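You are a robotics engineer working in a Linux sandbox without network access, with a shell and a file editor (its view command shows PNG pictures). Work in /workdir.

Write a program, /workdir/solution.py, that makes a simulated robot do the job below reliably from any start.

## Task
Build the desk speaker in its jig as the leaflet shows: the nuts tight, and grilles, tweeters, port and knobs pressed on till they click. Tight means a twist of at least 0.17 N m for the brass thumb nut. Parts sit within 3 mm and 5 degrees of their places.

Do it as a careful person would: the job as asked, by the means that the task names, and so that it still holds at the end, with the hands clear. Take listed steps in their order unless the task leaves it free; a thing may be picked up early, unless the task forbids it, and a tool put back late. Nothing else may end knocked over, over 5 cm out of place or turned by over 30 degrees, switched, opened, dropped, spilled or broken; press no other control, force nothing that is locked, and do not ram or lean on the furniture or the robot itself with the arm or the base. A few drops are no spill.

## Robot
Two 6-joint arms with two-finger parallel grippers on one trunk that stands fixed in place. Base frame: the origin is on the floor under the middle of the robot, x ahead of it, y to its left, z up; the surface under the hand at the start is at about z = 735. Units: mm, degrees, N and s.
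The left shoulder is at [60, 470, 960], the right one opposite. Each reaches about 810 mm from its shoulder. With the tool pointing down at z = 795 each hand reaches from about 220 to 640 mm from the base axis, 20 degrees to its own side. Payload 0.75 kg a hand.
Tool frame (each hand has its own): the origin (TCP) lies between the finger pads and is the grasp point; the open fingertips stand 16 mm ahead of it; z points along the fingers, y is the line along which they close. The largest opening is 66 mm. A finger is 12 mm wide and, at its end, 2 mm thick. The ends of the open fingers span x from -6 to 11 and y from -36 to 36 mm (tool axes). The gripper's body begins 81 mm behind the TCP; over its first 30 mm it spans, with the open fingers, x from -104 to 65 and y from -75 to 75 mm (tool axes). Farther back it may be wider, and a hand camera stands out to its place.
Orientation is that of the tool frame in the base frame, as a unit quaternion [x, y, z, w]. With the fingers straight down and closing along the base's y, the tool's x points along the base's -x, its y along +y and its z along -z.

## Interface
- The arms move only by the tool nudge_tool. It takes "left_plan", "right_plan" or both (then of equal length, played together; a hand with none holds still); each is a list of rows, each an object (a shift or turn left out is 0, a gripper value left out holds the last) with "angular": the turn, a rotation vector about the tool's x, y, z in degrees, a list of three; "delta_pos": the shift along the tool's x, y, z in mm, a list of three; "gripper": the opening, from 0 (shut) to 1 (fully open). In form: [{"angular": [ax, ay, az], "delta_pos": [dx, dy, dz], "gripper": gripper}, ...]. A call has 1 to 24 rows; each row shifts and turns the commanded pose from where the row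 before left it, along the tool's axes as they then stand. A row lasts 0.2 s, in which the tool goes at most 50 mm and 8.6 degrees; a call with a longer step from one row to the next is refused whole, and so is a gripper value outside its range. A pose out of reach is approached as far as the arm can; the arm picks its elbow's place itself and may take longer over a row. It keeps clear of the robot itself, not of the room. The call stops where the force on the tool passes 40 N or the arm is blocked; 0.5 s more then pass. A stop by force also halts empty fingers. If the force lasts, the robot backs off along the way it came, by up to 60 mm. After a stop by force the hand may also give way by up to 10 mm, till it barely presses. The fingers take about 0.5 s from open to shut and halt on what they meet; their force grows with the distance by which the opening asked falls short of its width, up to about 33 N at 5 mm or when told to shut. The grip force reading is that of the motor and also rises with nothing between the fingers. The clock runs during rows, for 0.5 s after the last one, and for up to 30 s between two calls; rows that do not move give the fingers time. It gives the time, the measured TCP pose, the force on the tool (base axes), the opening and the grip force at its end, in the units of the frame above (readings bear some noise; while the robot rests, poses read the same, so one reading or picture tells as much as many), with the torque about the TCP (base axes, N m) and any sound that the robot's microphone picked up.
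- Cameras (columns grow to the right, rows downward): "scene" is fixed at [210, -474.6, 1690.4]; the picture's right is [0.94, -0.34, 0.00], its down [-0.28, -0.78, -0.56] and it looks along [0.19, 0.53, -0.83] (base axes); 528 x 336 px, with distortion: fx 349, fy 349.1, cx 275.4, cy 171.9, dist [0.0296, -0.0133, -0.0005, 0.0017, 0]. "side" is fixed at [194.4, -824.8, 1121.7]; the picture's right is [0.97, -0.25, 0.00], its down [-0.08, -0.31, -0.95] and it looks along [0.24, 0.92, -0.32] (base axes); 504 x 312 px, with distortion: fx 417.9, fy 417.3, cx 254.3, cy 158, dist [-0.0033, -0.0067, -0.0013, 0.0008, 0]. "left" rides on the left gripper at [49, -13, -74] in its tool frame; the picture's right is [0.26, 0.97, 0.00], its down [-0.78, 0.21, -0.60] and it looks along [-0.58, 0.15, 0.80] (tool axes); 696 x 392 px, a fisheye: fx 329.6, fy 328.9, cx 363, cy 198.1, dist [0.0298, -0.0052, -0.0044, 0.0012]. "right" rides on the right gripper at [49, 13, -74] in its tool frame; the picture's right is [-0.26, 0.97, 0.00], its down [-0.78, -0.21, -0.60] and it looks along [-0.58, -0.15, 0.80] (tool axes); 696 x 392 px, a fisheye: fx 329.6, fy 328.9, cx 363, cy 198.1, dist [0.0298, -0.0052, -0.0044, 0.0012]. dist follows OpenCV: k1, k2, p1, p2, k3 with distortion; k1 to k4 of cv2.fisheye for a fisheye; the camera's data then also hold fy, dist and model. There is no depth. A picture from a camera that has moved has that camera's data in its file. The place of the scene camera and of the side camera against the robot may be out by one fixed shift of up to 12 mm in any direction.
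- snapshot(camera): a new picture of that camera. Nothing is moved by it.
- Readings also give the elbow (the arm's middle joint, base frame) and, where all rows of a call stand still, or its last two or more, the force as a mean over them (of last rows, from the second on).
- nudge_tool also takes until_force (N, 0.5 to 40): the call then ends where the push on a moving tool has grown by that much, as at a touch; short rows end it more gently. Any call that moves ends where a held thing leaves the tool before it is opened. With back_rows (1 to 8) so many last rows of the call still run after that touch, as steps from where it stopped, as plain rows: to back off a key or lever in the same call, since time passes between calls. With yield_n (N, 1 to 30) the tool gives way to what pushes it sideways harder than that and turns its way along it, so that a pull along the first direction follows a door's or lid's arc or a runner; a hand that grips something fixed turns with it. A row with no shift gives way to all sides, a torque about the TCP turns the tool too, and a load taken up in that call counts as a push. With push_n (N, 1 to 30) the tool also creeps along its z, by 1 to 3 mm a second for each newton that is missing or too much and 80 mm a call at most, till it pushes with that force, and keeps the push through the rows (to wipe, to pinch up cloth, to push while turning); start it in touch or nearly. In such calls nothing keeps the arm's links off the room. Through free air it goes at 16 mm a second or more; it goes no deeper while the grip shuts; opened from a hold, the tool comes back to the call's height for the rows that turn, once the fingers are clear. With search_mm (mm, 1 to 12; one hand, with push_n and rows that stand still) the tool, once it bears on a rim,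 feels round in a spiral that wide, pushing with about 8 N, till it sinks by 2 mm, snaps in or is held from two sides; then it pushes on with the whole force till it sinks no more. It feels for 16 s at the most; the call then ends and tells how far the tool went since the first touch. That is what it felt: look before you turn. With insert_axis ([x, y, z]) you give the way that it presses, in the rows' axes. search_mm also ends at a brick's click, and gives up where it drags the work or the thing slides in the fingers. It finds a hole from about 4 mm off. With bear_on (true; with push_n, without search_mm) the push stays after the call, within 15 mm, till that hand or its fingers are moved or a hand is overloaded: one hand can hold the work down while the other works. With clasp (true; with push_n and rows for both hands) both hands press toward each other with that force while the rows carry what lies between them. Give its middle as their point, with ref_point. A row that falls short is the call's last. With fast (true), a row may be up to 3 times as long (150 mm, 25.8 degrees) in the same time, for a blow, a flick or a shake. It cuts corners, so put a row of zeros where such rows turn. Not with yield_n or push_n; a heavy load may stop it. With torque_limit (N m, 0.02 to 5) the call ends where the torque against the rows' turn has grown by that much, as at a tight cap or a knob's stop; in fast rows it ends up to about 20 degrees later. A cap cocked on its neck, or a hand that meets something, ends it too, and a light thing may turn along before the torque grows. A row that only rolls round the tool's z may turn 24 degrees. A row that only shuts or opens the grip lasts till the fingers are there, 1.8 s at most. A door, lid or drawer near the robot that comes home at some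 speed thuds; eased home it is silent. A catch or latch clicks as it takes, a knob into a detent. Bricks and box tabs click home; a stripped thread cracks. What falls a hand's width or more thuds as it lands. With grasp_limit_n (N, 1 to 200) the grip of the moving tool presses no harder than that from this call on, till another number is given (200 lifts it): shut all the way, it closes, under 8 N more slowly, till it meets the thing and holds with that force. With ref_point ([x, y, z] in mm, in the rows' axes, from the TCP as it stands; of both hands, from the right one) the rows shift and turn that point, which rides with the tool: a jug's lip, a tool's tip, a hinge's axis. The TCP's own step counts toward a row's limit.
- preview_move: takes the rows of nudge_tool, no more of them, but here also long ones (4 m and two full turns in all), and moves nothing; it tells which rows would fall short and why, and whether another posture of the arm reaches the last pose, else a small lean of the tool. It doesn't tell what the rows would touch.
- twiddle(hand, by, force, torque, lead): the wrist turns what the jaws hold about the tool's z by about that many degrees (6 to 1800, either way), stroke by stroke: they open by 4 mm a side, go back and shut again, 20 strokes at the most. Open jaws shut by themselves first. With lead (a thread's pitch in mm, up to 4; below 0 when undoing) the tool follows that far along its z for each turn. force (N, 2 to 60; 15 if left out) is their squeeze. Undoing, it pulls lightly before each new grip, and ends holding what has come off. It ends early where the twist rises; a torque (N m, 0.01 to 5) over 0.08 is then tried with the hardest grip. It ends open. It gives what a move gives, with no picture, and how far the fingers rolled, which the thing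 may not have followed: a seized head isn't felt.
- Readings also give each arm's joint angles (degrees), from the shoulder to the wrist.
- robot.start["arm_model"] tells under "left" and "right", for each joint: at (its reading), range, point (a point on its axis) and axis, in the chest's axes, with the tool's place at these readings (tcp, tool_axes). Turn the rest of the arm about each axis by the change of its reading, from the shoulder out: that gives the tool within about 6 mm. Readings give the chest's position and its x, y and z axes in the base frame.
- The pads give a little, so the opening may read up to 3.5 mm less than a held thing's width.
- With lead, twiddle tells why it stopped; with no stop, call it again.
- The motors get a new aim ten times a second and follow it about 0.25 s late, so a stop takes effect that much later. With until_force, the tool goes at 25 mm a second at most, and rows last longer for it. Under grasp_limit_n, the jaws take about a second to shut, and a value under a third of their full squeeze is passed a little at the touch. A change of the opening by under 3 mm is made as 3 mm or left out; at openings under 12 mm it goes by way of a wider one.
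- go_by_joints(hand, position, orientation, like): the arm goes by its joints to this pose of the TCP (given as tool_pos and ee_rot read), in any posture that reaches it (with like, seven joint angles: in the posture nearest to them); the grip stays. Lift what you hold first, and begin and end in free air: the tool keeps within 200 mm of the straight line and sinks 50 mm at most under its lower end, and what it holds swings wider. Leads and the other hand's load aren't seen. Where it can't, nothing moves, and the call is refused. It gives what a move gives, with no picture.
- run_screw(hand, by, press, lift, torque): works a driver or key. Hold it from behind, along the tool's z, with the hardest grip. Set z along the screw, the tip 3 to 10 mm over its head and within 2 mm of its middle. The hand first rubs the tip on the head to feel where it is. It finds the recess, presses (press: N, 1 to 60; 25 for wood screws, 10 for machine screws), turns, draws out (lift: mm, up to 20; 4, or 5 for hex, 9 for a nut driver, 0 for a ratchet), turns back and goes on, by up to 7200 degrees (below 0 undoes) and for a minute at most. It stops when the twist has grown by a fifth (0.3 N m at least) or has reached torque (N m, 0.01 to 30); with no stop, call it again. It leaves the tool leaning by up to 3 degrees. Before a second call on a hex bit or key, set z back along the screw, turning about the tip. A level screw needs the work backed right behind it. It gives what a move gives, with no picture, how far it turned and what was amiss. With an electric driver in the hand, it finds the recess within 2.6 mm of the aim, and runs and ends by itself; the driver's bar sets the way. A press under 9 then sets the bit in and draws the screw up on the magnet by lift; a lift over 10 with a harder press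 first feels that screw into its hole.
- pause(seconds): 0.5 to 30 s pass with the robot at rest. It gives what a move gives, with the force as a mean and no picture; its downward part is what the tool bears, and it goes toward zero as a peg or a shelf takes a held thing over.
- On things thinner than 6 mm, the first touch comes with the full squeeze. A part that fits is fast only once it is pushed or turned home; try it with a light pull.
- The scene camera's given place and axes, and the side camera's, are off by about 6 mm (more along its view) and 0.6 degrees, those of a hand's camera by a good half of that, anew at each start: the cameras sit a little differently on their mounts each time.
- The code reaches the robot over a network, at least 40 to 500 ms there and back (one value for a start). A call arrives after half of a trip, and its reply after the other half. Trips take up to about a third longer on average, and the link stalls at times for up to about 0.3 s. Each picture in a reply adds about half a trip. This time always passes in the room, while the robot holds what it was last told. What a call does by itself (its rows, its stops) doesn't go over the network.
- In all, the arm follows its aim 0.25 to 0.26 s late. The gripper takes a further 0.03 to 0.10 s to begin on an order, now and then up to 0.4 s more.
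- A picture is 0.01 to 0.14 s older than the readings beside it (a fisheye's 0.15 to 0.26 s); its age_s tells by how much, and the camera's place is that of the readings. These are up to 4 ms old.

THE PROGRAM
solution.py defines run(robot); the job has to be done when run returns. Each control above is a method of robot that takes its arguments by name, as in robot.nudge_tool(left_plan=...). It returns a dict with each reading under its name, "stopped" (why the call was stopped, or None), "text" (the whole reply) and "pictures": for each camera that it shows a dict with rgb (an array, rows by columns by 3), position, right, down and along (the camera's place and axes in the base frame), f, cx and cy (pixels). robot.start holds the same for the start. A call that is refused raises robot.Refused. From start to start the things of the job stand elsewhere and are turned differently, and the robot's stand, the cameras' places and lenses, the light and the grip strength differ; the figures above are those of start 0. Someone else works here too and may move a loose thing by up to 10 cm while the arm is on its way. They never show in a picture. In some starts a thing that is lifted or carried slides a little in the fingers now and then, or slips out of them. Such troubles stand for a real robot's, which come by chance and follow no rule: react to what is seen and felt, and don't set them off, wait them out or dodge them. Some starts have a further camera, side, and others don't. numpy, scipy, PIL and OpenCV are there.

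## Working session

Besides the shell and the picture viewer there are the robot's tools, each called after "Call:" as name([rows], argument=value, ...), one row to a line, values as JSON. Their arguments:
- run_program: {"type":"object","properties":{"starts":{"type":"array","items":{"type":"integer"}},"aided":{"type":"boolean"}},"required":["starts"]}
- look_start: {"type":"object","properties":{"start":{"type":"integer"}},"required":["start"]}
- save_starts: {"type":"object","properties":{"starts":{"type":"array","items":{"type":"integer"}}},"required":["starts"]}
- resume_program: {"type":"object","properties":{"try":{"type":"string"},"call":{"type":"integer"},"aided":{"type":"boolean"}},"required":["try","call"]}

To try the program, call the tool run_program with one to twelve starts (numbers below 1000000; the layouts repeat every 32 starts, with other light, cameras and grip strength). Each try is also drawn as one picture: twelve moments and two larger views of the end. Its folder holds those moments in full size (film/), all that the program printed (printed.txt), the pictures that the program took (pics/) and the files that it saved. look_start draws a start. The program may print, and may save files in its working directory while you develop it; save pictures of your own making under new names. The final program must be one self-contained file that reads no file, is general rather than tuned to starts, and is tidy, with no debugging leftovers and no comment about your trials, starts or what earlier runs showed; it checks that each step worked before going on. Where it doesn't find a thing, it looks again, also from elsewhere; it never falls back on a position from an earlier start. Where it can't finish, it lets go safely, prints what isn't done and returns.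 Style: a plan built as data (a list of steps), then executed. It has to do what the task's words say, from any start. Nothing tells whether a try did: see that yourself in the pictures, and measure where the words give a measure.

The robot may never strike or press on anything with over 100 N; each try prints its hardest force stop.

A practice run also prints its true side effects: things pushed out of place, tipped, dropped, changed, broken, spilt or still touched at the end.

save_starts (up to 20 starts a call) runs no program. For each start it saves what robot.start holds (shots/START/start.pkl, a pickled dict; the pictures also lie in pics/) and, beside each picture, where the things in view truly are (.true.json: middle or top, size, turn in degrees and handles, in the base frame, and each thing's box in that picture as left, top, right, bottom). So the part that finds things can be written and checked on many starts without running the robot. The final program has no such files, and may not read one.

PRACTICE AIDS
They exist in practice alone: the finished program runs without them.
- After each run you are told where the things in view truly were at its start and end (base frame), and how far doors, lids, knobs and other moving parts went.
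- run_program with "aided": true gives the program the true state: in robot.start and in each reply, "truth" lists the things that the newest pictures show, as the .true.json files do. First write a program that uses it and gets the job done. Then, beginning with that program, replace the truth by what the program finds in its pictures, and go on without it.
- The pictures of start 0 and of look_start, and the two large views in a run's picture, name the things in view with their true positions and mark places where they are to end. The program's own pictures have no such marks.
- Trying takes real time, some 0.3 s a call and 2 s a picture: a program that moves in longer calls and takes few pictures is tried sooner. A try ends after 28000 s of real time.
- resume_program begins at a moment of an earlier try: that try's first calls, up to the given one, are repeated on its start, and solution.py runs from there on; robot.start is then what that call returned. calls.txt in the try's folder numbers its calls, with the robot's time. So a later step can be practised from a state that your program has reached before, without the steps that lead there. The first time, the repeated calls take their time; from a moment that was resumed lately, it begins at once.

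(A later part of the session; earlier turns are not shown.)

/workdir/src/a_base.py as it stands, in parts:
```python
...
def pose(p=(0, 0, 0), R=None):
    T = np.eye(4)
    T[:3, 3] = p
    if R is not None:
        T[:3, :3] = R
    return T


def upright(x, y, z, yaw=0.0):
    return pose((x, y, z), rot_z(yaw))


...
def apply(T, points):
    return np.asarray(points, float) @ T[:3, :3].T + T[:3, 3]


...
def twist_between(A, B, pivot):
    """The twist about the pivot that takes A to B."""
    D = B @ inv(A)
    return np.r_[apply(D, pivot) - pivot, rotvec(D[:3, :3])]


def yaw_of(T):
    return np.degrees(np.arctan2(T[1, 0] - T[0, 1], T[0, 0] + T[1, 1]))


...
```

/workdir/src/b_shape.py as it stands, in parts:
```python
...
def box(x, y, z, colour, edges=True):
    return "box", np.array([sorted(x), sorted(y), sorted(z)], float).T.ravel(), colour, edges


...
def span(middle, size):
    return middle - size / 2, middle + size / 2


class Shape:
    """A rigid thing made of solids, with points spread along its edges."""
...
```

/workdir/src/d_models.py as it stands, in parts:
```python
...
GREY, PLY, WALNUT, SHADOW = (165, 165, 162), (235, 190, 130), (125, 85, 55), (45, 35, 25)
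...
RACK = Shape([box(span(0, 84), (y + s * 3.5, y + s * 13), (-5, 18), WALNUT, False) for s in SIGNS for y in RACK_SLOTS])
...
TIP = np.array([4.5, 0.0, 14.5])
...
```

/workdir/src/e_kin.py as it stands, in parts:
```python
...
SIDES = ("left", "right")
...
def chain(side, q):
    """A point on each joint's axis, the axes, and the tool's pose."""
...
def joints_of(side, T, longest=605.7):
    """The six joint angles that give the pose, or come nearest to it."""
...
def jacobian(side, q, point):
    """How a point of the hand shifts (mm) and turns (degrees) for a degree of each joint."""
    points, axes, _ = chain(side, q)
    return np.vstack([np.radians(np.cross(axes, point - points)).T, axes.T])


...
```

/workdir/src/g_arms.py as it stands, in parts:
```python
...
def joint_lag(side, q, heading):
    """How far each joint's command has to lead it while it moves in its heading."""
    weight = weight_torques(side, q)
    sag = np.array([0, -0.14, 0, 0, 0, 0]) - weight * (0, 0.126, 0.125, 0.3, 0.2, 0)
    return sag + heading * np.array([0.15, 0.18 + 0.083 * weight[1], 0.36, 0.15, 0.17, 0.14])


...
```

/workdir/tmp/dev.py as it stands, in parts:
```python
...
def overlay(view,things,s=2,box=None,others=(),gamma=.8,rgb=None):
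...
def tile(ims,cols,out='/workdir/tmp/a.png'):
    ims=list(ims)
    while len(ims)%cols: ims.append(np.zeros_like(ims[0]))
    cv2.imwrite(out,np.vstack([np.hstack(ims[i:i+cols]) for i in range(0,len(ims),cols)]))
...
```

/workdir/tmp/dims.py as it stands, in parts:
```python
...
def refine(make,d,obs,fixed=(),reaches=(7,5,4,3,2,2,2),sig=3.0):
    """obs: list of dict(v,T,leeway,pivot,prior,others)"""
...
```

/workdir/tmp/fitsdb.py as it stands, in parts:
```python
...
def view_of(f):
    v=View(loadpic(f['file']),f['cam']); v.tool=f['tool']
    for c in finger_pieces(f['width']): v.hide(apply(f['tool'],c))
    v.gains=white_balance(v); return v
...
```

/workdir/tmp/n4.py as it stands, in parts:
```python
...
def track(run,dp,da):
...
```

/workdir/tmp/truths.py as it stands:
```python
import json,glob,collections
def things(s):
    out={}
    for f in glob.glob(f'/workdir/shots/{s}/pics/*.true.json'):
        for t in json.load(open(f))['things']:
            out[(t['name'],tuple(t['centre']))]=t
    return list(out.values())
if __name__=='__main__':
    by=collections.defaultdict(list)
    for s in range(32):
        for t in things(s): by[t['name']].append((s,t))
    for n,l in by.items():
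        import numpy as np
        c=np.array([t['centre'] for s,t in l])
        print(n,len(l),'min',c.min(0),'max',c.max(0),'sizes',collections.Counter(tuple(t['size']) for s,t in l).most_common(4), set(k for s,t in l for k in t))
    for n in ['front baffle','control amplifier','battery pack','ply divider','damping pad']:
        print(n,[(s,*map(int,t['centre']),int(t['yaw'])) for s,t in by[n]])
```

View /workdir/tmp/a.png

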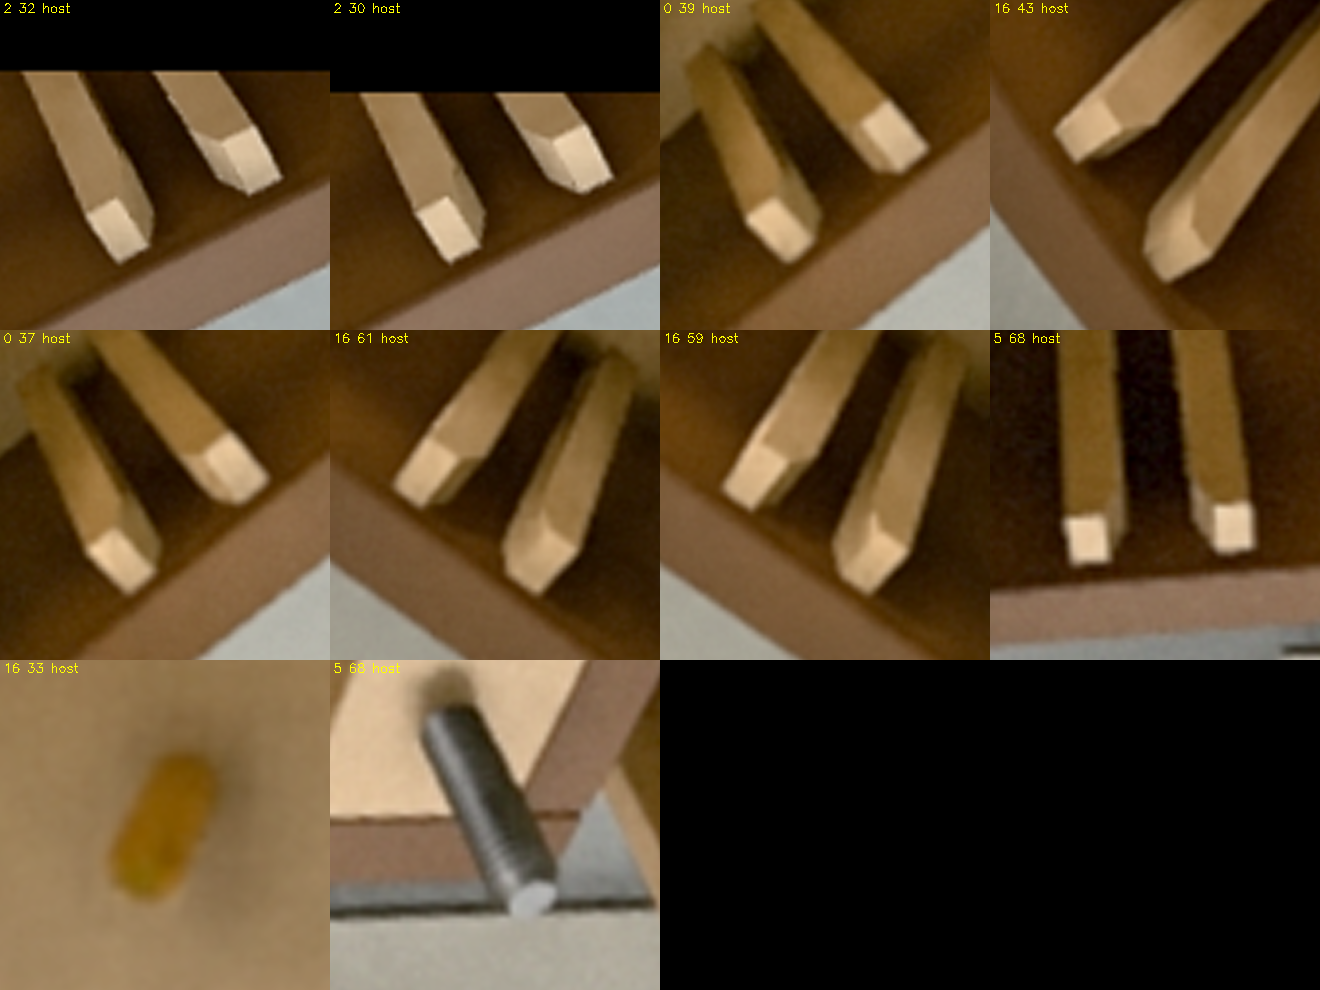

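```bash
cd /workdir; awk '$1>=55' runs/008_start9/trace.txt | grep -v " miss " | cut -c1-420 | head -50; echo; awk '$1>=94 && $1<=146' runs/008_start0/trace.txt | grep -v " miss " | cut -c1-220
```

```text
55 142s sight nut 0.71 67 0.51 [-0.42 -0.29 -0.76 0.02 -0.01 -0.00]
58 148s down [1.35 -0.00 0.13 0.05 -0.21 0.42]
59 149s shut 24.00 25.10 [1.47 -0.68 0.35 -0.31 -0.23 0.42]
63 157s held nut 0.56 34 [0.49 0.04 -1.26 0.48 -1.50 0.01]
63 157s host 0.57 85 [-2.28 -1.54 2.09 1.34 0.63 -0.23]
63 157s line up [-1.59 -1.80 -8.52 2.37 1.90 -0.45]
65 160s held nut 0.59 36 [-0.07 -0.04 0.09 0.21 0.09 0.01]
65 160s host 0.60 87 [-2.15 -1.52 2.15 1.38 0.59 -0.21]
65 160s line up [-0.78 0.10 -3.16 0.12 -0.23 0.15]
72 172s lower 4.30 8.29 [0.10 1.07 -8.29 0.09 0.47 -0.59] [-8.13 -9.16 3.92] 23.90
73 202s SAID twiddle the arm has no room for the strokes fingers rolled: 93.0 | strokes: 5 | stopped: the arm has no room for the strokes
73 202s twiddle -0.21 24.20
76 241s SAID twiddle the arm has no room for the strokes fingers rolled: 3.0 | strokes: 3 | stopped: the arm has no room for the strokes
76 241s twiddle 0.28 24.00
79 304s SAID twiddle None fingers rolled: 3.0 | strokes: 3
79 304s twiddle 0.90 66.00
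82 345s SAID twiddle the arm has no room for the strokes fingers rolled: 64.0 | strokes: 4 | stopped: the arm has no room for the strokes
82 345s twiddle 5.99 23.30
85 373s SAID twiddle the arm has no room for the strokes fingers rolled: 25.0 | strokes: 3 | stopped: the arm has no room for the strokes
85 373s twiddle 6.25 22.80
88 418s SAID twiddle the arm has no room for the strokes fingers rolled: 180.0 | strokes: 5 | stopped: the arm has no room for the strokes
88 418s twiddle 4.57 23.20
91 454s SAID twiddle the arm has no room for the strokes fingers rolled: 100.0 | strokes: 4 | stopped: the arm has no room for the strokes
91 454s twiddle 2.89 22.80
94 532s SAID twiddle None fingers rolled: 164.0 | strokes: 5
94 532s twiddle 1.49 65.50
97 575s SAID twiddle the arm has no room for the strokes fingers rolled: 158.0 | strokes: 5 | stopped: the arm has no room for the strokes
97 575s twiddle 0.19 24.30
100 604s SAID twiddle the arm has no room for the strokes fingers rolled: 3.0 | strokes: 3 | stopped: the arm has no room for the strokes
100 604s twiddle 5.08 24.80
103 634s SAID twiddle the arm has no room for the strokes fingers rolled: 75.0 | strokes: 3 | stopped: the arm has no room for the strokes
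103 634s twiddle 5.54 24.20
106 700s SAID twiddle the grip shut on nothing fingers rolled: 61.0 | strokes: 2 | stopped: the grip shut on nothing
106 700s twiddle -2.84 34.20
113 709s host 0.65 268 [-1.73 0.54 2.10 -0.21 -0.07 -0.22]
113 709s check nut 0.74 70 [1.57 0.03 2.50 2.47 -0.02 0.00]

94 177s host 0.82 866 [0.65 1.64 1.00 0.02 0.01 0.06]
94 177s check amplifier 0.67 305 [1.77 0.14 -0.95 -0.35 -1.12 0.19]
94 177s LEG divider 0.71 True left 0 [549.2 392.5 740.0] (-89.48 [0.00 0.00 -0.00]) [483.2 92.1 743.1] (0.65 [0.00 0.00 0.00])
96 181s sight divider 0.89 184 0.87 [-1.10 -3.38 -1.81 -0.03 1.28 -0.01]
101 189s down [-1.63 0.20 -2.67 -0.41 0.42 -0.22]
102 190s shut 4.80 33.00 [-1.35 0.09 -2.19 -0.49 0.50 -0.21]
107 199s held divider 0.46 41 [-0.00 -0.01 0.01 0.00 -0.18 -0.27]
107 199s host 0.87 742 [-0.74 0.77 0.79 -0.12 0.04 0.10]
107 199s line up [-0.10 1.35 -3.24 -0.16 0.28 0.07]
114 209s lower 56.50 56.89 [2.64 -2.34 -56.9 -0.63 -0.40 -0.48] [6.87 -5.77 5.05] 4.80
115 212s lower 4 36.58 [-9.28 0.82 -36.6 1.34 1.75 -0.28] [-1.10 2.61 27.2] 4.80
116 216s lower -2.00 25.06 [-15.4 4.79 -25.1 2.65 3.56 -1.24] [-5.81 8.03 29.1] 5.10
120 221s host 0.76 736 [-0.18 -0.38 0.44 -0.02 -0.06 0.17]
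120 221s check divider 0.34 60 [3.90 0.61 3.23 -0.06 0.72 -0.28]
120 221s LEG divider 0.64 True left 0 [593.2 392.9 740.0] (-89.48 [0.00 0.00 -0.00]) [482.3 176.1 743.1] (0.65 [0.00 0.00 0.00])
122 226s sight divider 0.89 165 0.86 [0.08 -3.90 -2.62 0.02 1.04 0.12]
126 233s down [-0.12 -0.25 -1.42 -0.24 0.50 -0.38]
127 234s shut 4.80 33.10 [0.09 -0.37 -0.93 -0.32 0.42 -0.21]
132 243s held divider 0.47 39 [0.00 -0.02 0.02 -0.01 -0.16 -0.25]
132 243s host 0.76 632 [-0.44 0.06 1.08 -0.05 0.07 0.18]
132 243s line up [1.04 -0.55 -5.43 -0.31 -0.01 -0.19]
139 253s lower 56.50 57.11 [-0.91 0.22 -57.1 0.15 0.33 -0.15] [0.02 -0.40 2.13] 4.80
140 256s lower 4 4.76 [-1.04 -0.46 -4.76 0.08 0.53 0.10] [1.94 -1.36 2.60] 4.80
141 258s lower -2.00 -0.70 [-1.43 -0.62 0.70 0.21 0.75 0.11] [2.89 -1.75 3.50] 4.80
145 264s host 0.75 742 [-0.24 -0.47 0.94 -0.10 0.18 0.18]
145 264s check divider 0.75 104 [-0.81 -4.98 1.25 -4.25 -0.82 0.05]
145 264s LEG pad 29.55 True left 8 [540.5 493.7 735.0] (8.43 [3.01 -7.99 -0.00]) [483.7 49.6 743.1] (0.44 [3.01 -7.99 -0.00])
```

```bash
cd /workdir; ls -t tmp/*.png tmp/*.jpg 2>/dev/null | head -30; ls tmp/*.py | tr '\n' ' '; cat tmp/mock.py
```

```text
tmp/a.png
tmp/b.png
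tmp/rect044.png
tmp/rect039.png
tmp/med_right.png
tmp/med_left.png
tmp/m1.png
tmp/m0.png
tmp/s0_right.png
tmp/s0_left.png
tmp/s0_side.png
tmp/s0_scene.png
tmp/build.py tmp/d1.py tmp/d2.py tmp/d3.py tmp/dev.py tmp/devtail.py tmp/dims.py tmp/f1.py tmp/f2.py tmp/fing.py tmp/fitsdb.py tmp/fr.py tmp/fr2.py tmp/geo.py tmp/j1.py tmp/j2.py tmp/j3.py tmp/j4.py tmp/j5.py tmp/ke.py tmp/kin.py tmp/l2.py tmp/lg.py tmp/mock.py tmp/mont.py tmp/n1.py tmp/n2.py tmp/n3.py tmp/n4.py tmp/obl.py tmp/plot.py tmp/pm.py tmp/pm2.py tmp/pm3.py tmp/pnp0.py tmp/r1.py tmp/r2.py tmp/r3.py tmp/r4.py tmp/r5.py tmp/r6.py tmp/r7.py tmp/t1.py tmp/t2.py tmp/t3.py tmp/t4.py tmp/truths.py tmp/v1.py tmp/v2.py tmp/x10.py tmp/x11.py tmp/x12.py tmp/x9.py tmp/xbuild.py tmp/xlib.py tmp/xlib2.py tmp/zoom.py import sys,os,pickle,numpy as np
os.makedirs('/tmp/mock',exist_ok=True); os.chdir('/tmp/mock'); sys.path.insert(0,'/workdir/tmp')
exec(open('/workdir/solution.py').read())
from truths import things
KINDS={'control amplifier':(AMPLIFIER,90),'battery pack':(BATTERY,90),'ply divider':(DIVIDER,0),'damping pad':(PAD,90),'front baffle':(BAFFLE,90),'brass thumb nut':(NUT,0),'full range driver':(DRIVER,0),'driver grille':(GRILLE,0),'small tweeter':(TWEETER,0)}
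def layout(s):
    W=[[KINDS[t['name']][0],upright(*t['centre'][:2],t['foot_top_z'][0],t['yaw']+KINDS[t['name']][1])] for t in things(s)]
    B=[T for k,T in W if k is BAFFLE][0]; C=upright(B[0,3]+70,B[1,3]-328,CABINET_FOOT); rng=np.random.default_rng(s)
    for k,n in ((NUT,4),(DRIVER,2),(GRILLE,2),(TWEETER,2),(PORT,1),(KNOB,2)):
        while sum(w[0] is k for w in W)<n:
            T=upright(*(C[:2,3]+rng.uniform((-190,-480),(130,-190))),TABLE)
            if all(distance(T,U)>k.radius+j.radius+15 for j,U in W): W.append([k,T])
    return W,C
class Mock:
    class Refused(Exception): pass
    def __init__(s,n):
        s.start=st=pickle.load(open(f'/workdir/shots/{n}/start.pkl','rb')); s.W,s.C=layout(n); s.t=0; s.held={}
        rd=lambda h:pose(st[h+'_tool_pos'],Rotation.from_quat(st[h+'_ee_rot']).as_matrix())
        s.cmd={h:rd(h) for h in SIDES}; s.q={h:joints_of(h,rd(h)) for h in SIDES}; s.w=dict.fromkeys(SIDES,66.)
        s.given={h:inv(rd(h))@picture_pose(st['pictures'][h]) for h in SIDES}; s.mount={h:find_mount(st['pictures'][h],s.given[h])[0] for h in SIDES}
        s.err={h:np.random.default_rng(n+len(h)).normal(0,1,6)*[1,.4,.6,2,1.5,2] for h in SIDES}; s.rack=[T for k,T in s.W if k is DIVIDER]; s.rack=s.rack[0]*.5+s.rack[1]*.5
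    def true(s,h): return chain(h,s.q[h]+s.err[h])[2]
    def step(s,h):
        c=joints_of(h,s.cmd[h]); a,b=(c-joint_lag(h,s.q[h],k*np.ones(6)*1.1) for k in (1,-1)); s.q[h]=np.clip(s.q[h],a,b)
        if stretch(h,s.cmd[h])>597 or abs(c[5])>175: trace('MOCK reach',stretch(h,s.cmd[h]),c)
        if h in s.held: w,G=s.held[h]; w[1]=s.true(h)@G
    def reply(s,text=''):
        s.t+=.7; r=dict(stopped=None,text=text,time=s.t)
        for h in SIDES:
            T=chain(h,s.q[h])[2]; r.update({h+'_tool_pos':T[:3,3].round(1),h+'_ee_rot':Rotation.from_matrix(T[:3,:3]).as_quat().round(3),h+'_width':s.w[h],h+'_force':[0,0,0],h+'_torque':[0,0,0],h+'_grip_force':0,h+'_joint angles':[0]*7})
        return r
    def grip(s,h,g):
        if h in s.held and g>s.w[h]: del s.held[h]
        if g==0 and h not in s.held:
            tip=apply(s.true(h),TIP); d,w,gr=min(((np.linalg.norm(apply(w[1],gr.point)-tip),w,gr) for w in s.W for gr in w[0].grips),key=lambda a:a[0])
            if d<8: s.held[h]=w,inv(s.true(h))@w[1]; s.w[h]=gr.width-1
        if h not in s.held: s.w[h]=g
    def nudge_tool(s,**kw):
        for h in SIDES:
            rows=kw.get(h+'_plan',[]); assert len(rows)<=24
            for r in rows:
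                d,a=r.get('delta_pos',[0,0,0]),r.get('angular',[0,0,0]); assert np.linalg.norm(d)<=50 and np.linalg.norm(a)<=8.6
                s.cmd[h]=s.cmd[h]@pose(d,rot(a)); s.step(h); s.t+=.2
                if 'gripper' in r: s.grip(h,66*r['gripper'])
        return s.reply()
    def go_by_joints(s,hand,position,orientation,like): s.cmd[hand]=pose(position,Rotation.from_quat(orientation).as_matrix()); s.step(hand); return s.reply()
    def pause(s,seconds): return s.reply()
    def twiddle(s,hand,**k): s.held.pop(hand,0); s.w[hand]=33; return s.reply('twist')
    def snapshot(s,camera):
        h=camera; p=dict(s.start['pictures'][h]); T=chain(h,s.q[h])[2]@s.given[h]; p.update(position=T[:3,3],right=T[:3,0],down=T[:3,1],along=T[:3,2])
        v=View(p,s.true(h)@s.mount[h]); px=np.dstack(np.meshgrid(np.arange(696.),np.arange(392.))).reshape(-1,2)
        col=cast_scene([(CABINET.shape,s.C),(RACK,s.rack)]+[(k.shape,U) for k,U in s.W],v.eye,v.rays(px))[1].reshape(392,696,3)
        for c in finger_pieces(s.w[h]): v.hide(apply(s.true(h),c),1)
        p['rgb']=(col*np.where(v.free,1,.1)[...,None]).astype(np.uint8); return dict(stopped=None,text='',pictures={h:p})
if __name__=='__main__':
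    m=Mock(int(sys.argv[1])); run(m)
    for k,T in m.W:
        U=inv(m.C)@T
        if abs(U[0,3])<70 and abs(U[1,3])<140: print(k.name,U[:3,3],'%.1f %.1f'%(yaw_of(U),tilt_of(U)))
```

View /workdir/tmp/rect044.png

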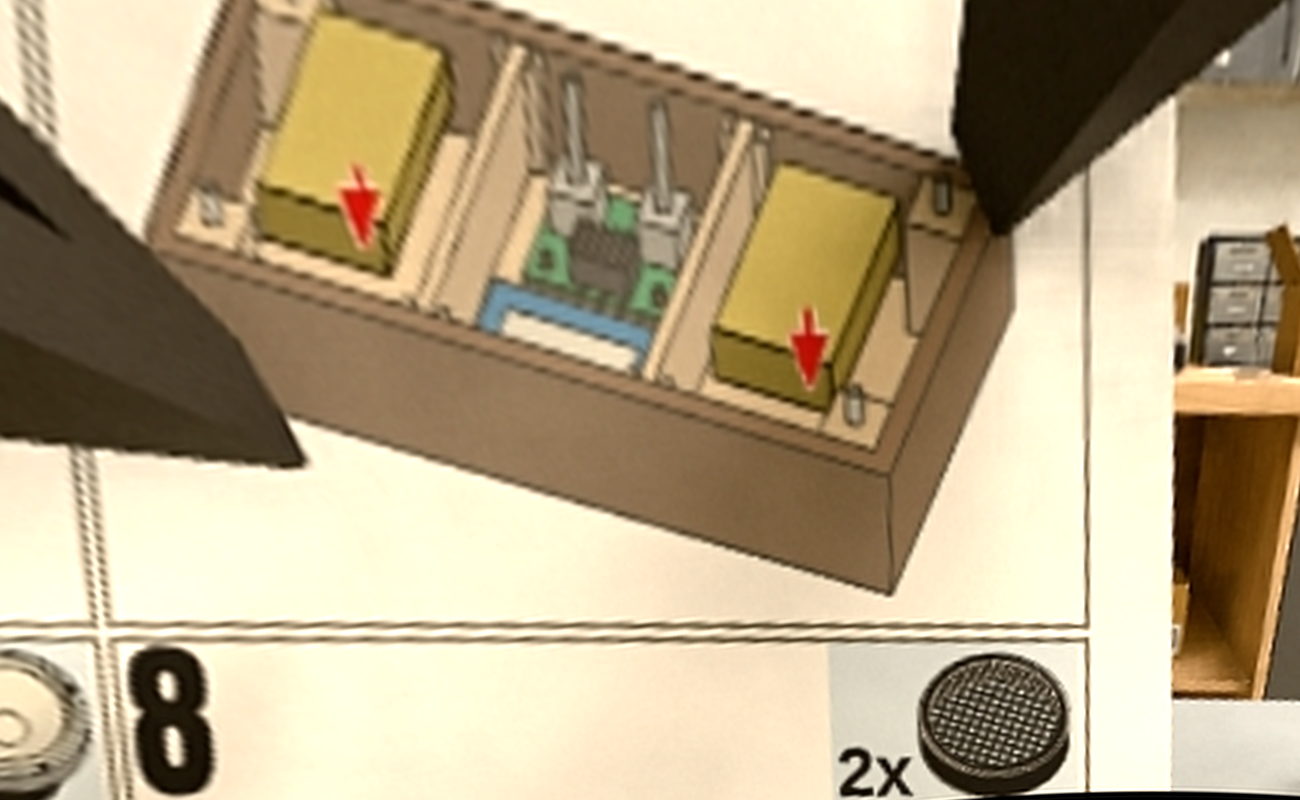

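View /workdir/start0/pics/000_side.png

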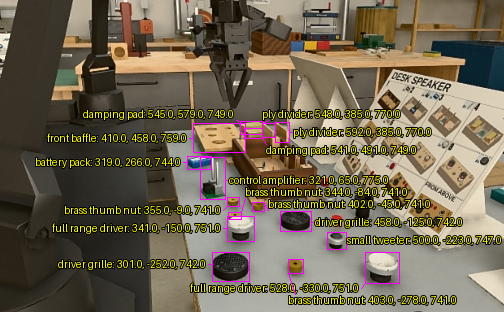

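```bash
cd /workdir/tmp; cat > n5.py <<'E'
from n4 import *
np.set_printoptions(precision=2,suppress=True,linewidth=220)
ALL=[]
for run in ('008_start0','008_start16','008_start5','008_start9','008_start23','008_start2'):
  C=track(run,1,2)
  for side in SIDES:
    R=[]
    for c in C:
        h=c['h']
        if h!=side or abs(c['r'][h+'_force'][2])>7: continue
        q=c['q0'].copy(); hd=np.zeros(6)
        for T in c['path']:
            k=joints_of(h,T); n=np.clip(q,k-joint_lag(h,q,np.ones(6)),k-joint_lag(h,q,-np.ones(6))); hd=np.where(np.abs(n-q)>.03,np.sign(n-q),hd); q=n
        hd=hd*(np.abs(q-c['q0'])>.15)
        still=sum(1 for r in c['kw'][h+'_plan'][::-1][:3] if not r)
        if still: R.append(np.r_[c['q']-q,hd,still,c['q'],jacobian(h,q,apply(chain(h,q)[2],TIP))[:3]@(c['q']-q)])
    R=np.array(R)
    if len(R)<15: continue
    ALL.append(R)
    s=''
    for j in range(6):
        for k in (1,-1):
            m=R[:,6+j]==k; s+='%5.2f'%np.median(R[m,j]) if m.sum()>3 else '    .'
        s+=' |'
    print('%-12s %-5s %3d'%(run,side,len(R)),s)
R=np.vstack(ALL)
print('robust sd',[round(1.48*np.median(np.abs(R[R[:,6+j]!=0,j]-np.median(R[R[:,6+j]!=0,j]))),3) for j in range(6)])
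print('tip sd',1.48*np.median(np.abs(R[:,-3:]),0), np.percentile(np.abs(R[:,-3:]),90,axis=0))
E
python n5.py
```

```text
008_start0   left  198  0.02 0.01 | 0.04 0.05 |-0.03 0.04 | 0.01-0.03 | 0.00 0.06 | 0.02 0.01 |
008_start16  left   81  0.00 0.02 |-0.02-0.06 |-0.02 0.01 | 0.03 0.10 |-0.03-0.09 | 0.06 0.02 |
008_start16  right 106  0.02-0.05 |-0.07-0.03 | 0.15-0.05 | 0.04-0.05 |-0.10-0.02 |-0.15-0.05 |
008_start5   left  108  0.02-0.01 | 0.03 0.06 |-0.02 0.10 | 0.04 0.03 | 0.02 0.07 |-0.02 0.05 |
008_start5   right  23  0.16 0.03 | 0.11-0.06 | 0.16 0.34 | 0.13-0.02 |-0.19-0.12 |-0.08 0.02 |
008_start9   left   25  0.05-0.12 | 0.08 0.28 |-0.02 0.24 | 0.02 0.01 |-0.08-0.03 | 0.00 0.12 |
008_start9   right  19  0.05-0.14 | 0.05-0.05 |-0.05 0.08 |-0.05 0.11 | 0.06 0.06 |-0.12-0.04 |
008_start23  left  125  0.04 0.04 | 0.06 0.14 |-0.07 0.10 |-0.05 0.05 |-0.08 0.08 | 0.02 0.09 |
008_start23  right  35  0.11-0.05 | 0.03    . | 0.05 0.07 | 0.00 0.04 | 0.09 0.03 | 0.00 0.06 |
008_start2   left  114 -0.01-0.04 | 0.07 0.12 | 0.10-0.12 |-0.07 0.11 | 0.10 0.06 |-0.00 0.05 |
008_start2   right  27  0.15 0.21 | 0.70 0.65 |-0.29-0.49 | 0.06 0.09 | 0.23 0.15 |-0.19-0.12 |
robust sd [np.float64(0.118), np.float64(0.213), np.float64(0.339), np.float64(0.168), np.float64(0.257), np.float64(0.22)]
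tip sd [0.8  0.78 1.08] [1.49 1.47 2.96]
```

```bash
cd /workdir; grep -h "LEG" runs/008_start*/trace.txt | cut -c1-170; grep -h "sight" runs/008_start*/trace.txt | cut -c1-120
```

```text
18 31s LEG battery 7.10 True left 0 [319.8 269.1 735.0] (-158.74 [-9.00 0.00 -0.00]) [456.7 133.8 743.1] (-89.35 [-9.00 -0.00 0.00])
27 81s LEG amplifier 0.05 True left 0 [323.1 67.1 735.0] (-50.65 [0.00 0.00 -0.00]) [511.7 134.5 743.1] (-59.35 [0.00 0.00 0.00])
94 177s LEG divider 0.71 True left 0 [549.2 392.5 740.0] (-89.48 [0.00 0.00 -0.00]) [483.2 92.1 743.1] (0.65 [0.00 0.00 0.00])
120 221s LEG divider 0.64 True left 0 [593.2 392.9 740.0] (-89.48 [0.00 0.00 -0.00]) [482.3 176.1 743.1] (0.65 [0.00 0.00 0.00])
145 264s LEG pad 29.55 True left 8 [540.5 493.7 735.0] (8.43 [3.01 -7.99 -0.00]) [483.7 49.6 743.1] (0.44 [3.01 -7.99 -0.00])
174 309s LEG pad 23.92 True left 0 [542.9 581.4 735.0] (13.09 [-3.00 -0.00 0.00]) [481.8 218.6 743.1] (0.65 [-3.00 0.00 -0.00])
205 358s LEG baffle 10.32 True left 0 [409.4 459.7 755.0] (-89.42 [0.00 0.00 0.00]) [482.7 134.1 804.0] (-89.35 [0.00 0.00 0.00])
18 32s LEG battery 7.33 True right 8 [356.2 42.4 735.0] (-6.36 [9.03 -7.93 0.00]) [453.0 -72.3 743.1] (89.02 [9.03 -7.93 -0.00])
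43 104s LEG amplifier 2.03 True right 8 [335.5 -33.6 735.0] (-45.24 [0.00 -8.00 0.00]) [508.0 -72.6 743.1] (59.65 [-0.00 -8.00 -0.00])
136 248s LEG divider 14.34 False left 40 [592.6 183.6 740.0] (-90.47 [0.00 -40.0 0.00]) [479.3 -30.4 743.1] (-0.35 [-0.00 -40.0 0.00])
170 305s LEG divider 2.09 True right 8 [479.3 -30.4 743.1] (-0.35 [0.00 -8.00 -0.00]) [478.7 -114.4 743.1] (-0.35 [0.00 -8.00 -0.00])
173 315s LEG divider 2.14 True right 16 [479.3 -30.4 743.1] (-0.35 [-0.00 -16.0 -0.00]) [479.3 -30.4 743.1] (-0.35 [-0.00 -16.0 -0.00])
175 317s LEG pad 6.51 False left 0 [544.9 382.8 735.0] (-15.27 [3.00 -0.00 0.00]) [289.0 0.00 735.0] (-90.00 [3.00 -0.00 -0.00])
190 348s LEG pad 1.47 True right 0 [289.0 0.00 735.0] (90.00 [-3.00 0.00 -0.00]) [478.5 -156.9 743.1] (-0.35 [-3.00 -0.00 0.00])
216 395s LEG pad 37.23 True left 16 [546.3 289.6 735.0] (6.61 [-3.04 -16.0 0.00]) [479.5 12.1 743.1] (0.07 [-3.04 -16.0 0.00])
244 442s LEG baffle 13.96 True left 30 [411.3 255.9 755.0] (-90.32 [-0.00 -30.0 -0.00]) [479.0 -72.4 804.0] (-90.35 [0.00 -30.0 0.00])
18 31s LEG amplifier 3.12 True left 24 [366.9 28.6 735.0] (13.25 [0.00 -24.0 0.00]) [557.2 81.9 743.1] (-59.99 [-0.00 -24.0 -0.00])
44 105s LEG baffle 9.92 True left 0 [458.6 409.0 755.0] (-89.93 [0.00 0.00 -0.00]) [528.2 81.9 804.0] (-89.99 [0.00 0.00 -0.00])
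86 169s LEG knob 8.20 False right 0 [580.5 -226.8 735.0] (-30.00 [0.00 0.00 0.00]) [363.2 -60.0 735.0] (60.00 [0.00 0.00 0.00])
107 206s LEG knob 2.87 True left 16 [363.2 -60.0 735.0] (-75.00 [-0.00 -16.0 -0.00]) [567.2 98.0 814.0] (-29.99 [-0.00 -16.0 -0.00])
152 276s LEG knob 13.86 False right 32 [677.4 -239.4 735.0] (-0.00 [0.00 -32.0 0.00]) [413.2 20.0 735.0] (0.00 [0.00 -32.0 0.00])
169 308s LEG knob 3.77 True left 24 [413.2 20.0 735.0] (0.00 [0.00 -24.0 0.00]) [567.2 66.0 814.0] (-59.99 [0.00 -24.0 -0.00])
222 391s LEG port 5.80 False right 0 [489.3 -264.9 735.0] (30.00 [0.00 0.00 0.00]) [338.2 0.00 735.0] (60.00 [0.00 0.00 0.00])
239 422s LEG port 0.80 True left 8 [338.2 0.00 735.0] (-60.00 [-0.00 -8.00 -0.00]) [502.2 81.9 778.0] (-44.99 [0.00 -8.00 0.00])
18 31s LEG baffle 10.52 True left 0 [352.9 411.9 755.0] (-88.84 [0.00 0.00 -0.00]) [430.4 85.2 804.0] (-88.87 [0.00 0.00 -0.00])
86 163s LEG driver 5.01 False right 0 [426.8 -156.9 735.0] (45.00 [0.00 0.00 -0.00]) [290.4 -40.0 735.0] (60.00 [0.00 0.00 0.00])
105 197s LEG driver 0.00 True left 0 [290.4 -40.0 735.0] (-60.00 [0.00 0.00 -0.00]) [410.8 162.8 792.0] (-43.87 [0.00 0.00 0.00])
144 258s LEG grille 5.70 False right 0 [528.4 -165.0 735.0] (90.00 [0.00 0.00 -0.00]) [265.4 -20.0 735.0] (90.00 [0.00 0.00 0.00])
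162 292s LEG grille 0.39 True left 0 [265.4 -20.0 735.0] (-90.00 [0.00 0.00 -0.00]) [410.8 162.8 813.0] (-43.87 [0.00 0.00 0.00])
207 363s LEG port 4.48 True right 24 [288.1 -340.6 735.0] (-90.00 [-0.00 -24.0 -0.00]) [404.4 84.7 778.0] (61.13 [-0.00 -24.0 -0.00])
218 383s LEG tweeter 5.34 False right 0 [353.4 -143.0 735.0] (45.00 [0.00 0.00 0.00]) [290.4 -40.0 735.0] (45.00 [0.00 0.00 0.00])
237 415s LEG tweeter 0.05 True left 0 [290.4 -40.0 735.0] (-90.00 [0.00 0.00 -0.00]) [466.8 163.9 802.0] (-28.87 [0.00 0.00 -0.00])
18 30s LEG battery 45.85 False left 0 [392.2 128.5 735.0] (-33.17 [6.00 -0.00 -0.00]) [340.3 120.0 735.0] (-0.00 [6.00 0.00 -0.00])
31 83s LEG battery 40.56 True left 32 [340.3 120.0 735.0] (-177.41 [-9.48 -31.7 -0.00]) [504.3 29.9 743.1] (-86.98 [-9.48 -31.7 -0.00])
44 108s LEG amplifier 9.68 False left 0 [346.0 -2.11 735.0] (-84.83 [0.00 0.00 0.00]) [340.3 0.00 735.0] (-0.00 [0.00 0.00 0.00])
57 130s LEG amplifier 4.32 True left 24 [340.3 0.00 735.0] (-120.00 [-0.00 -24.0 0.00]) [559.3 30.3 743.1] (-29.56 [-0.00 -24.0 0.00])
78 164s LEG divider 6.04 True left 40 [596.3 288.2 740.0] (-89.59 [-0.00 -40.0 -0.00]) [530.6 -11.9 743.1] (0.44 [0.00 -40.0 0.00])
110 214s LEG divider 6.63 True left 32 [640.3 288.5 740.0] (-89.59 [-0.00 -32.0 -0.00]) [530.0 72.1 743.1] (0.44 [-0.00 -32.0 0.00])
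139 262s LEG pad 38.43 False left 0 [600.5 392.0 735.0] (11.24 [-3.00 -0.00 0.00]) [340.3 40.0 735.0] (-90.00 [-3.00 0.00 -0.00])
159 296s LEG pad 33.30 True right 16 [340.3 40.0 735.0] (89.58 [3.04 -16.0 -0.00]) [530.9 -54.4 743.1] (0.02 [3.04 -16.0 0.00])
191 347s LEG pad 28.28 True left 0 [610.1 474.8 735.0] (7.26 [-3.00 0.00 -0.00]) [529.6 114.6 743.1] (0.44 [-3.00 0.00 -0.00])
221 394s LEG baffle 11.81 True left 16 [457.9 356.1 755.0] (-89.64 [0.00 -16.0 0.00]) [530.3 30.1 804.0] (-89.56 [0.00 -16.0 0.00])
18 36s LEG baffle 10.06 True left 0 [414.6 406.2 755.0] (-90.26 [0.00 0.00 0.00]) [483.1 78.0 804.0] (-90.30 [0.00 0.00 0.00])
49 125s LEG nut 0.13 True left 0 [356.0 58.9 735.0] (-15.00 [0.00 0.00 0.00]) [433.7 198.2 813.0] (-30.30 [0.00 0.00 -0.00])
52 132s LEG nut 0.77 True right 0 [357.0 -149.2 735.0] (45.00 [0.00 0.00 0.00]) [432.4 -41.8 813.0] (-15.30 [0.00 0.00 0.00])
22 72s sight battery 0.73 155 0.65 [3.32 3.42 1.27 -0.10 0.10 -0.32]
29 86s sight amplifier 0.63 249 0.52 [0.27 4.04 -1.77 0.19 -0.51 0.94]
96 181s sight divider 0.89 184 0.87 [-1.10 -3.38 -1.81 -0.03 1.28 -0.01]
122 226s sight divider 0.89 165 0.86 [0.08 -3.90 -2.62 0.02 1.04 0.12]
147 268s sight pad 0.81 79 0.79 [-0.25 0.22 -2.62 -0.20 -0.36 0.41]
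176 315s sight pad 0.98 58 0.97 [1.12 -0.69 -2.36 -0.19 0.12 -0.12]
207 363s sight baffle 1.00 269 0.85 [-0.26 3.61 0.80 0.06 -0.11 -0.06]
21 68s sight battery 0.65 146 0.47 [-0.69 0.32 0.14 -0.21 -0.04 -0.14]
46 112s sight amplifier 0.58 274 0.46 [-0.31 1.01 -0.12 -0.84 0.70 -1.35]
139 257s sight divider 0.97 134 0.76 [-1.12 -7.10 -6.54 -0.06 0.16 0.39]
173 315s sight divider 0.20 32 0.10 [13.2 -11.0 0.80 -0.01 0.12 -1.18]
175 317s sight divider 0.32 54 0.11 [2.51 -15.1 0.88 0.04 0.00 -5.47]
178 326s sight pad 0.93 68 0.92 [-1.67 1.96 -2.81 -0.13 0.13 0.94]
193 357s sight pad 0.62 80 0.61 [2.87 -3.16 -0.43 0.53 -0.10 -1.28]
219 403s sight pad 0.85 83 0.82 [-1.60 5.30 -2.44 -0.06 -0.65 -0.37]
246 448s sight baffle 0.97 296 0.62 [-4.30 4.54 -0.13 0.44 -0.14 0.01]
21 70s sight amplifier 0.51 119 0.29 [-2.35 -1.30 1.72 0.01 -0.09 -0.41]
46 110s sight baffle 1.00 276 0.84 [-1.25 0.75 -0.31 -0.10 0.00 -0.16]
89 177s sight knob 0.88 69 0.81 [-0.63 3.06 2.60 0.18 -0.07 0.00]
111 216s sight knob 0.86 69 0.64 [-0.15 7.05 2.42 0.32 -0.17 0.00]
155 285s sight knob 0.97 78 0.94 [-3.82 2.15 -0.59 0.19 -0.03 0.00]
173 318s sight knob 0.85 68 0.79 [-1.37 2.63 1.06 0.17 -0.14 0.00]
225 399s sight port 0.50 89 0.48 [-2.25 -0.22 5.95 -0.01 0.30 0.00]
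242 431s sight port 0.56 108 0.54 [-1.52 4.58 5.72 0.44 0.51 0.00]
21 69s sight baffle 1.00 278 0.88 [0.62 3.09 1.95 0.31 -0.15 0.01]
89 172s sight driver 0.84 123 0.82 [1.62 -1.39 1.03 0.12 -0.20 0.00]
108 206s sight driver 0.83 123 0.82 [0.43 1.87 -1.32 -0.01 0.04 -0.00]
147 267s sight grille 0.93 132 0.88 [-0.92 -0.42 -1.03 0.06 0.04 -0.00]
167 303s sight grille 0.86 121 0.86 [0.79 3.88 -2.94 0.07 0.05 -0.00]
210 372s sight port 0.55 120 0.51 [-3.87 5.38 5.13 0.33 -0.09 0.00]
221 392s sight tweeter 0.66 97 0.62 [-1.09 1.01 -0.12 0.15 -0.00 0.00]
240 425s sight tweeter 0.82 121 0.80 [0.52 -1.39 -2.64 -0.10 0.11 0.00]
21 67s sight battery 0.84 222 0.61 [2.35 -1.38 -1.53 0.16 -0.30 0.12]
34 91s sight battery 0.80 164 0.75 [1.23 1.62 0.85 0.07 -0.24 -0.33]
47 112s sight amplifier 0.62 318 0.50 [-1.70 1.01 1.40 0.09 0.43 0.01]
60 137s sight amplifier 0.60 217 0.46 [3.32 4.89 1.74 0.08 -0.11 -0.24]
80 168s sight divider 0.84 199 0.68 [-0.42 -3.68 -2.69 -0.09 0.20 -0.27]
112 220s sight divider 0.92 205 0.77 [0.24 -3.59 -4.45 0.14 0.47 -0.04]
141 266s sight pad 0.87 85 0.85 [0.96 4.50 -2.98 -0.09 -0.17 0.49]
162 304s sight pad 0.85 83 0.82 [0.99 4.06 -3.99 0.23 0.09 -0.21]
194 355s sight pad 0.91 89 0.89 [0.90 0.96 -2.89 -0.04 -0.59 1.91]
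223 400s sight baffle 0.99 369 0.80 [0.07 3.97 0.27 0.26 -0.11 -0.08]
21 76s sight baffle 1.00 280 0.86 [-0.75 2.98 1.16 0.21 -0.16 -0.03]
52 132s sight nut 0.00 0 0.00 [-0.02 0.00 -0.00 -0.00 -0.00 0.00]
55 142s sight nut 0.71 67 0.51 [-0.42 -0.29 -0.76 0.02 -0.01 -0.00]
```

```bash
cd /workdir; cp -r src src_008; cd tmp; cat > d4.py <<'E'
from d2 import *
RACKS=[]
o=[]
for f in F:
    if f['name']=='divider' and f['fit']=='sight':
        T=f['poses'][0]
        if abs(T[1,0])<.9: continue
        T=upright(*T[:2,3],740,yaw_of(T)); o.append(dict(v=view_of(f),T=T,prior=T,leeway=[8,8,1.0,.3,.3,5],pivot=T[:3,3],f=f,others=[(RACK,T@pose((0,22,0))),(RACK,T@pose((0,-22,0)))]))
mk=lambda d: Shape([box(span(0,d['x']),span(0,d['y']),(0,60),PLY)],1.5)
d=refine(mk,dict(x=120.8,y=6),o)
ims=[overlay(x['v'],[(mk(d),x['T'])],1,others=x['others']) for x in o[:4]]
tile(ims,2)
for x in o: print(twist_between(x['prior'],x['T'],x['pivot']))
E
python d4.py
```

```text
x=119.25(±1.2), y=5.60
shares [0.7  0.94 0.97 0.75 0.93]
[ 1.35  1.02  0.27  0.01 -0.12  0.03]
[ 1.1   0.92 -0.14 -0.   -0.25 -0.2 ]
[-0.71  9.69 -1.27  0.02  0.17  0.01]
[-0.4   5.24 -0.02  0.07  0.01 -0.02]
[-0.21  4.34 -0.06  0.03 -0.08 -0.06]
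```

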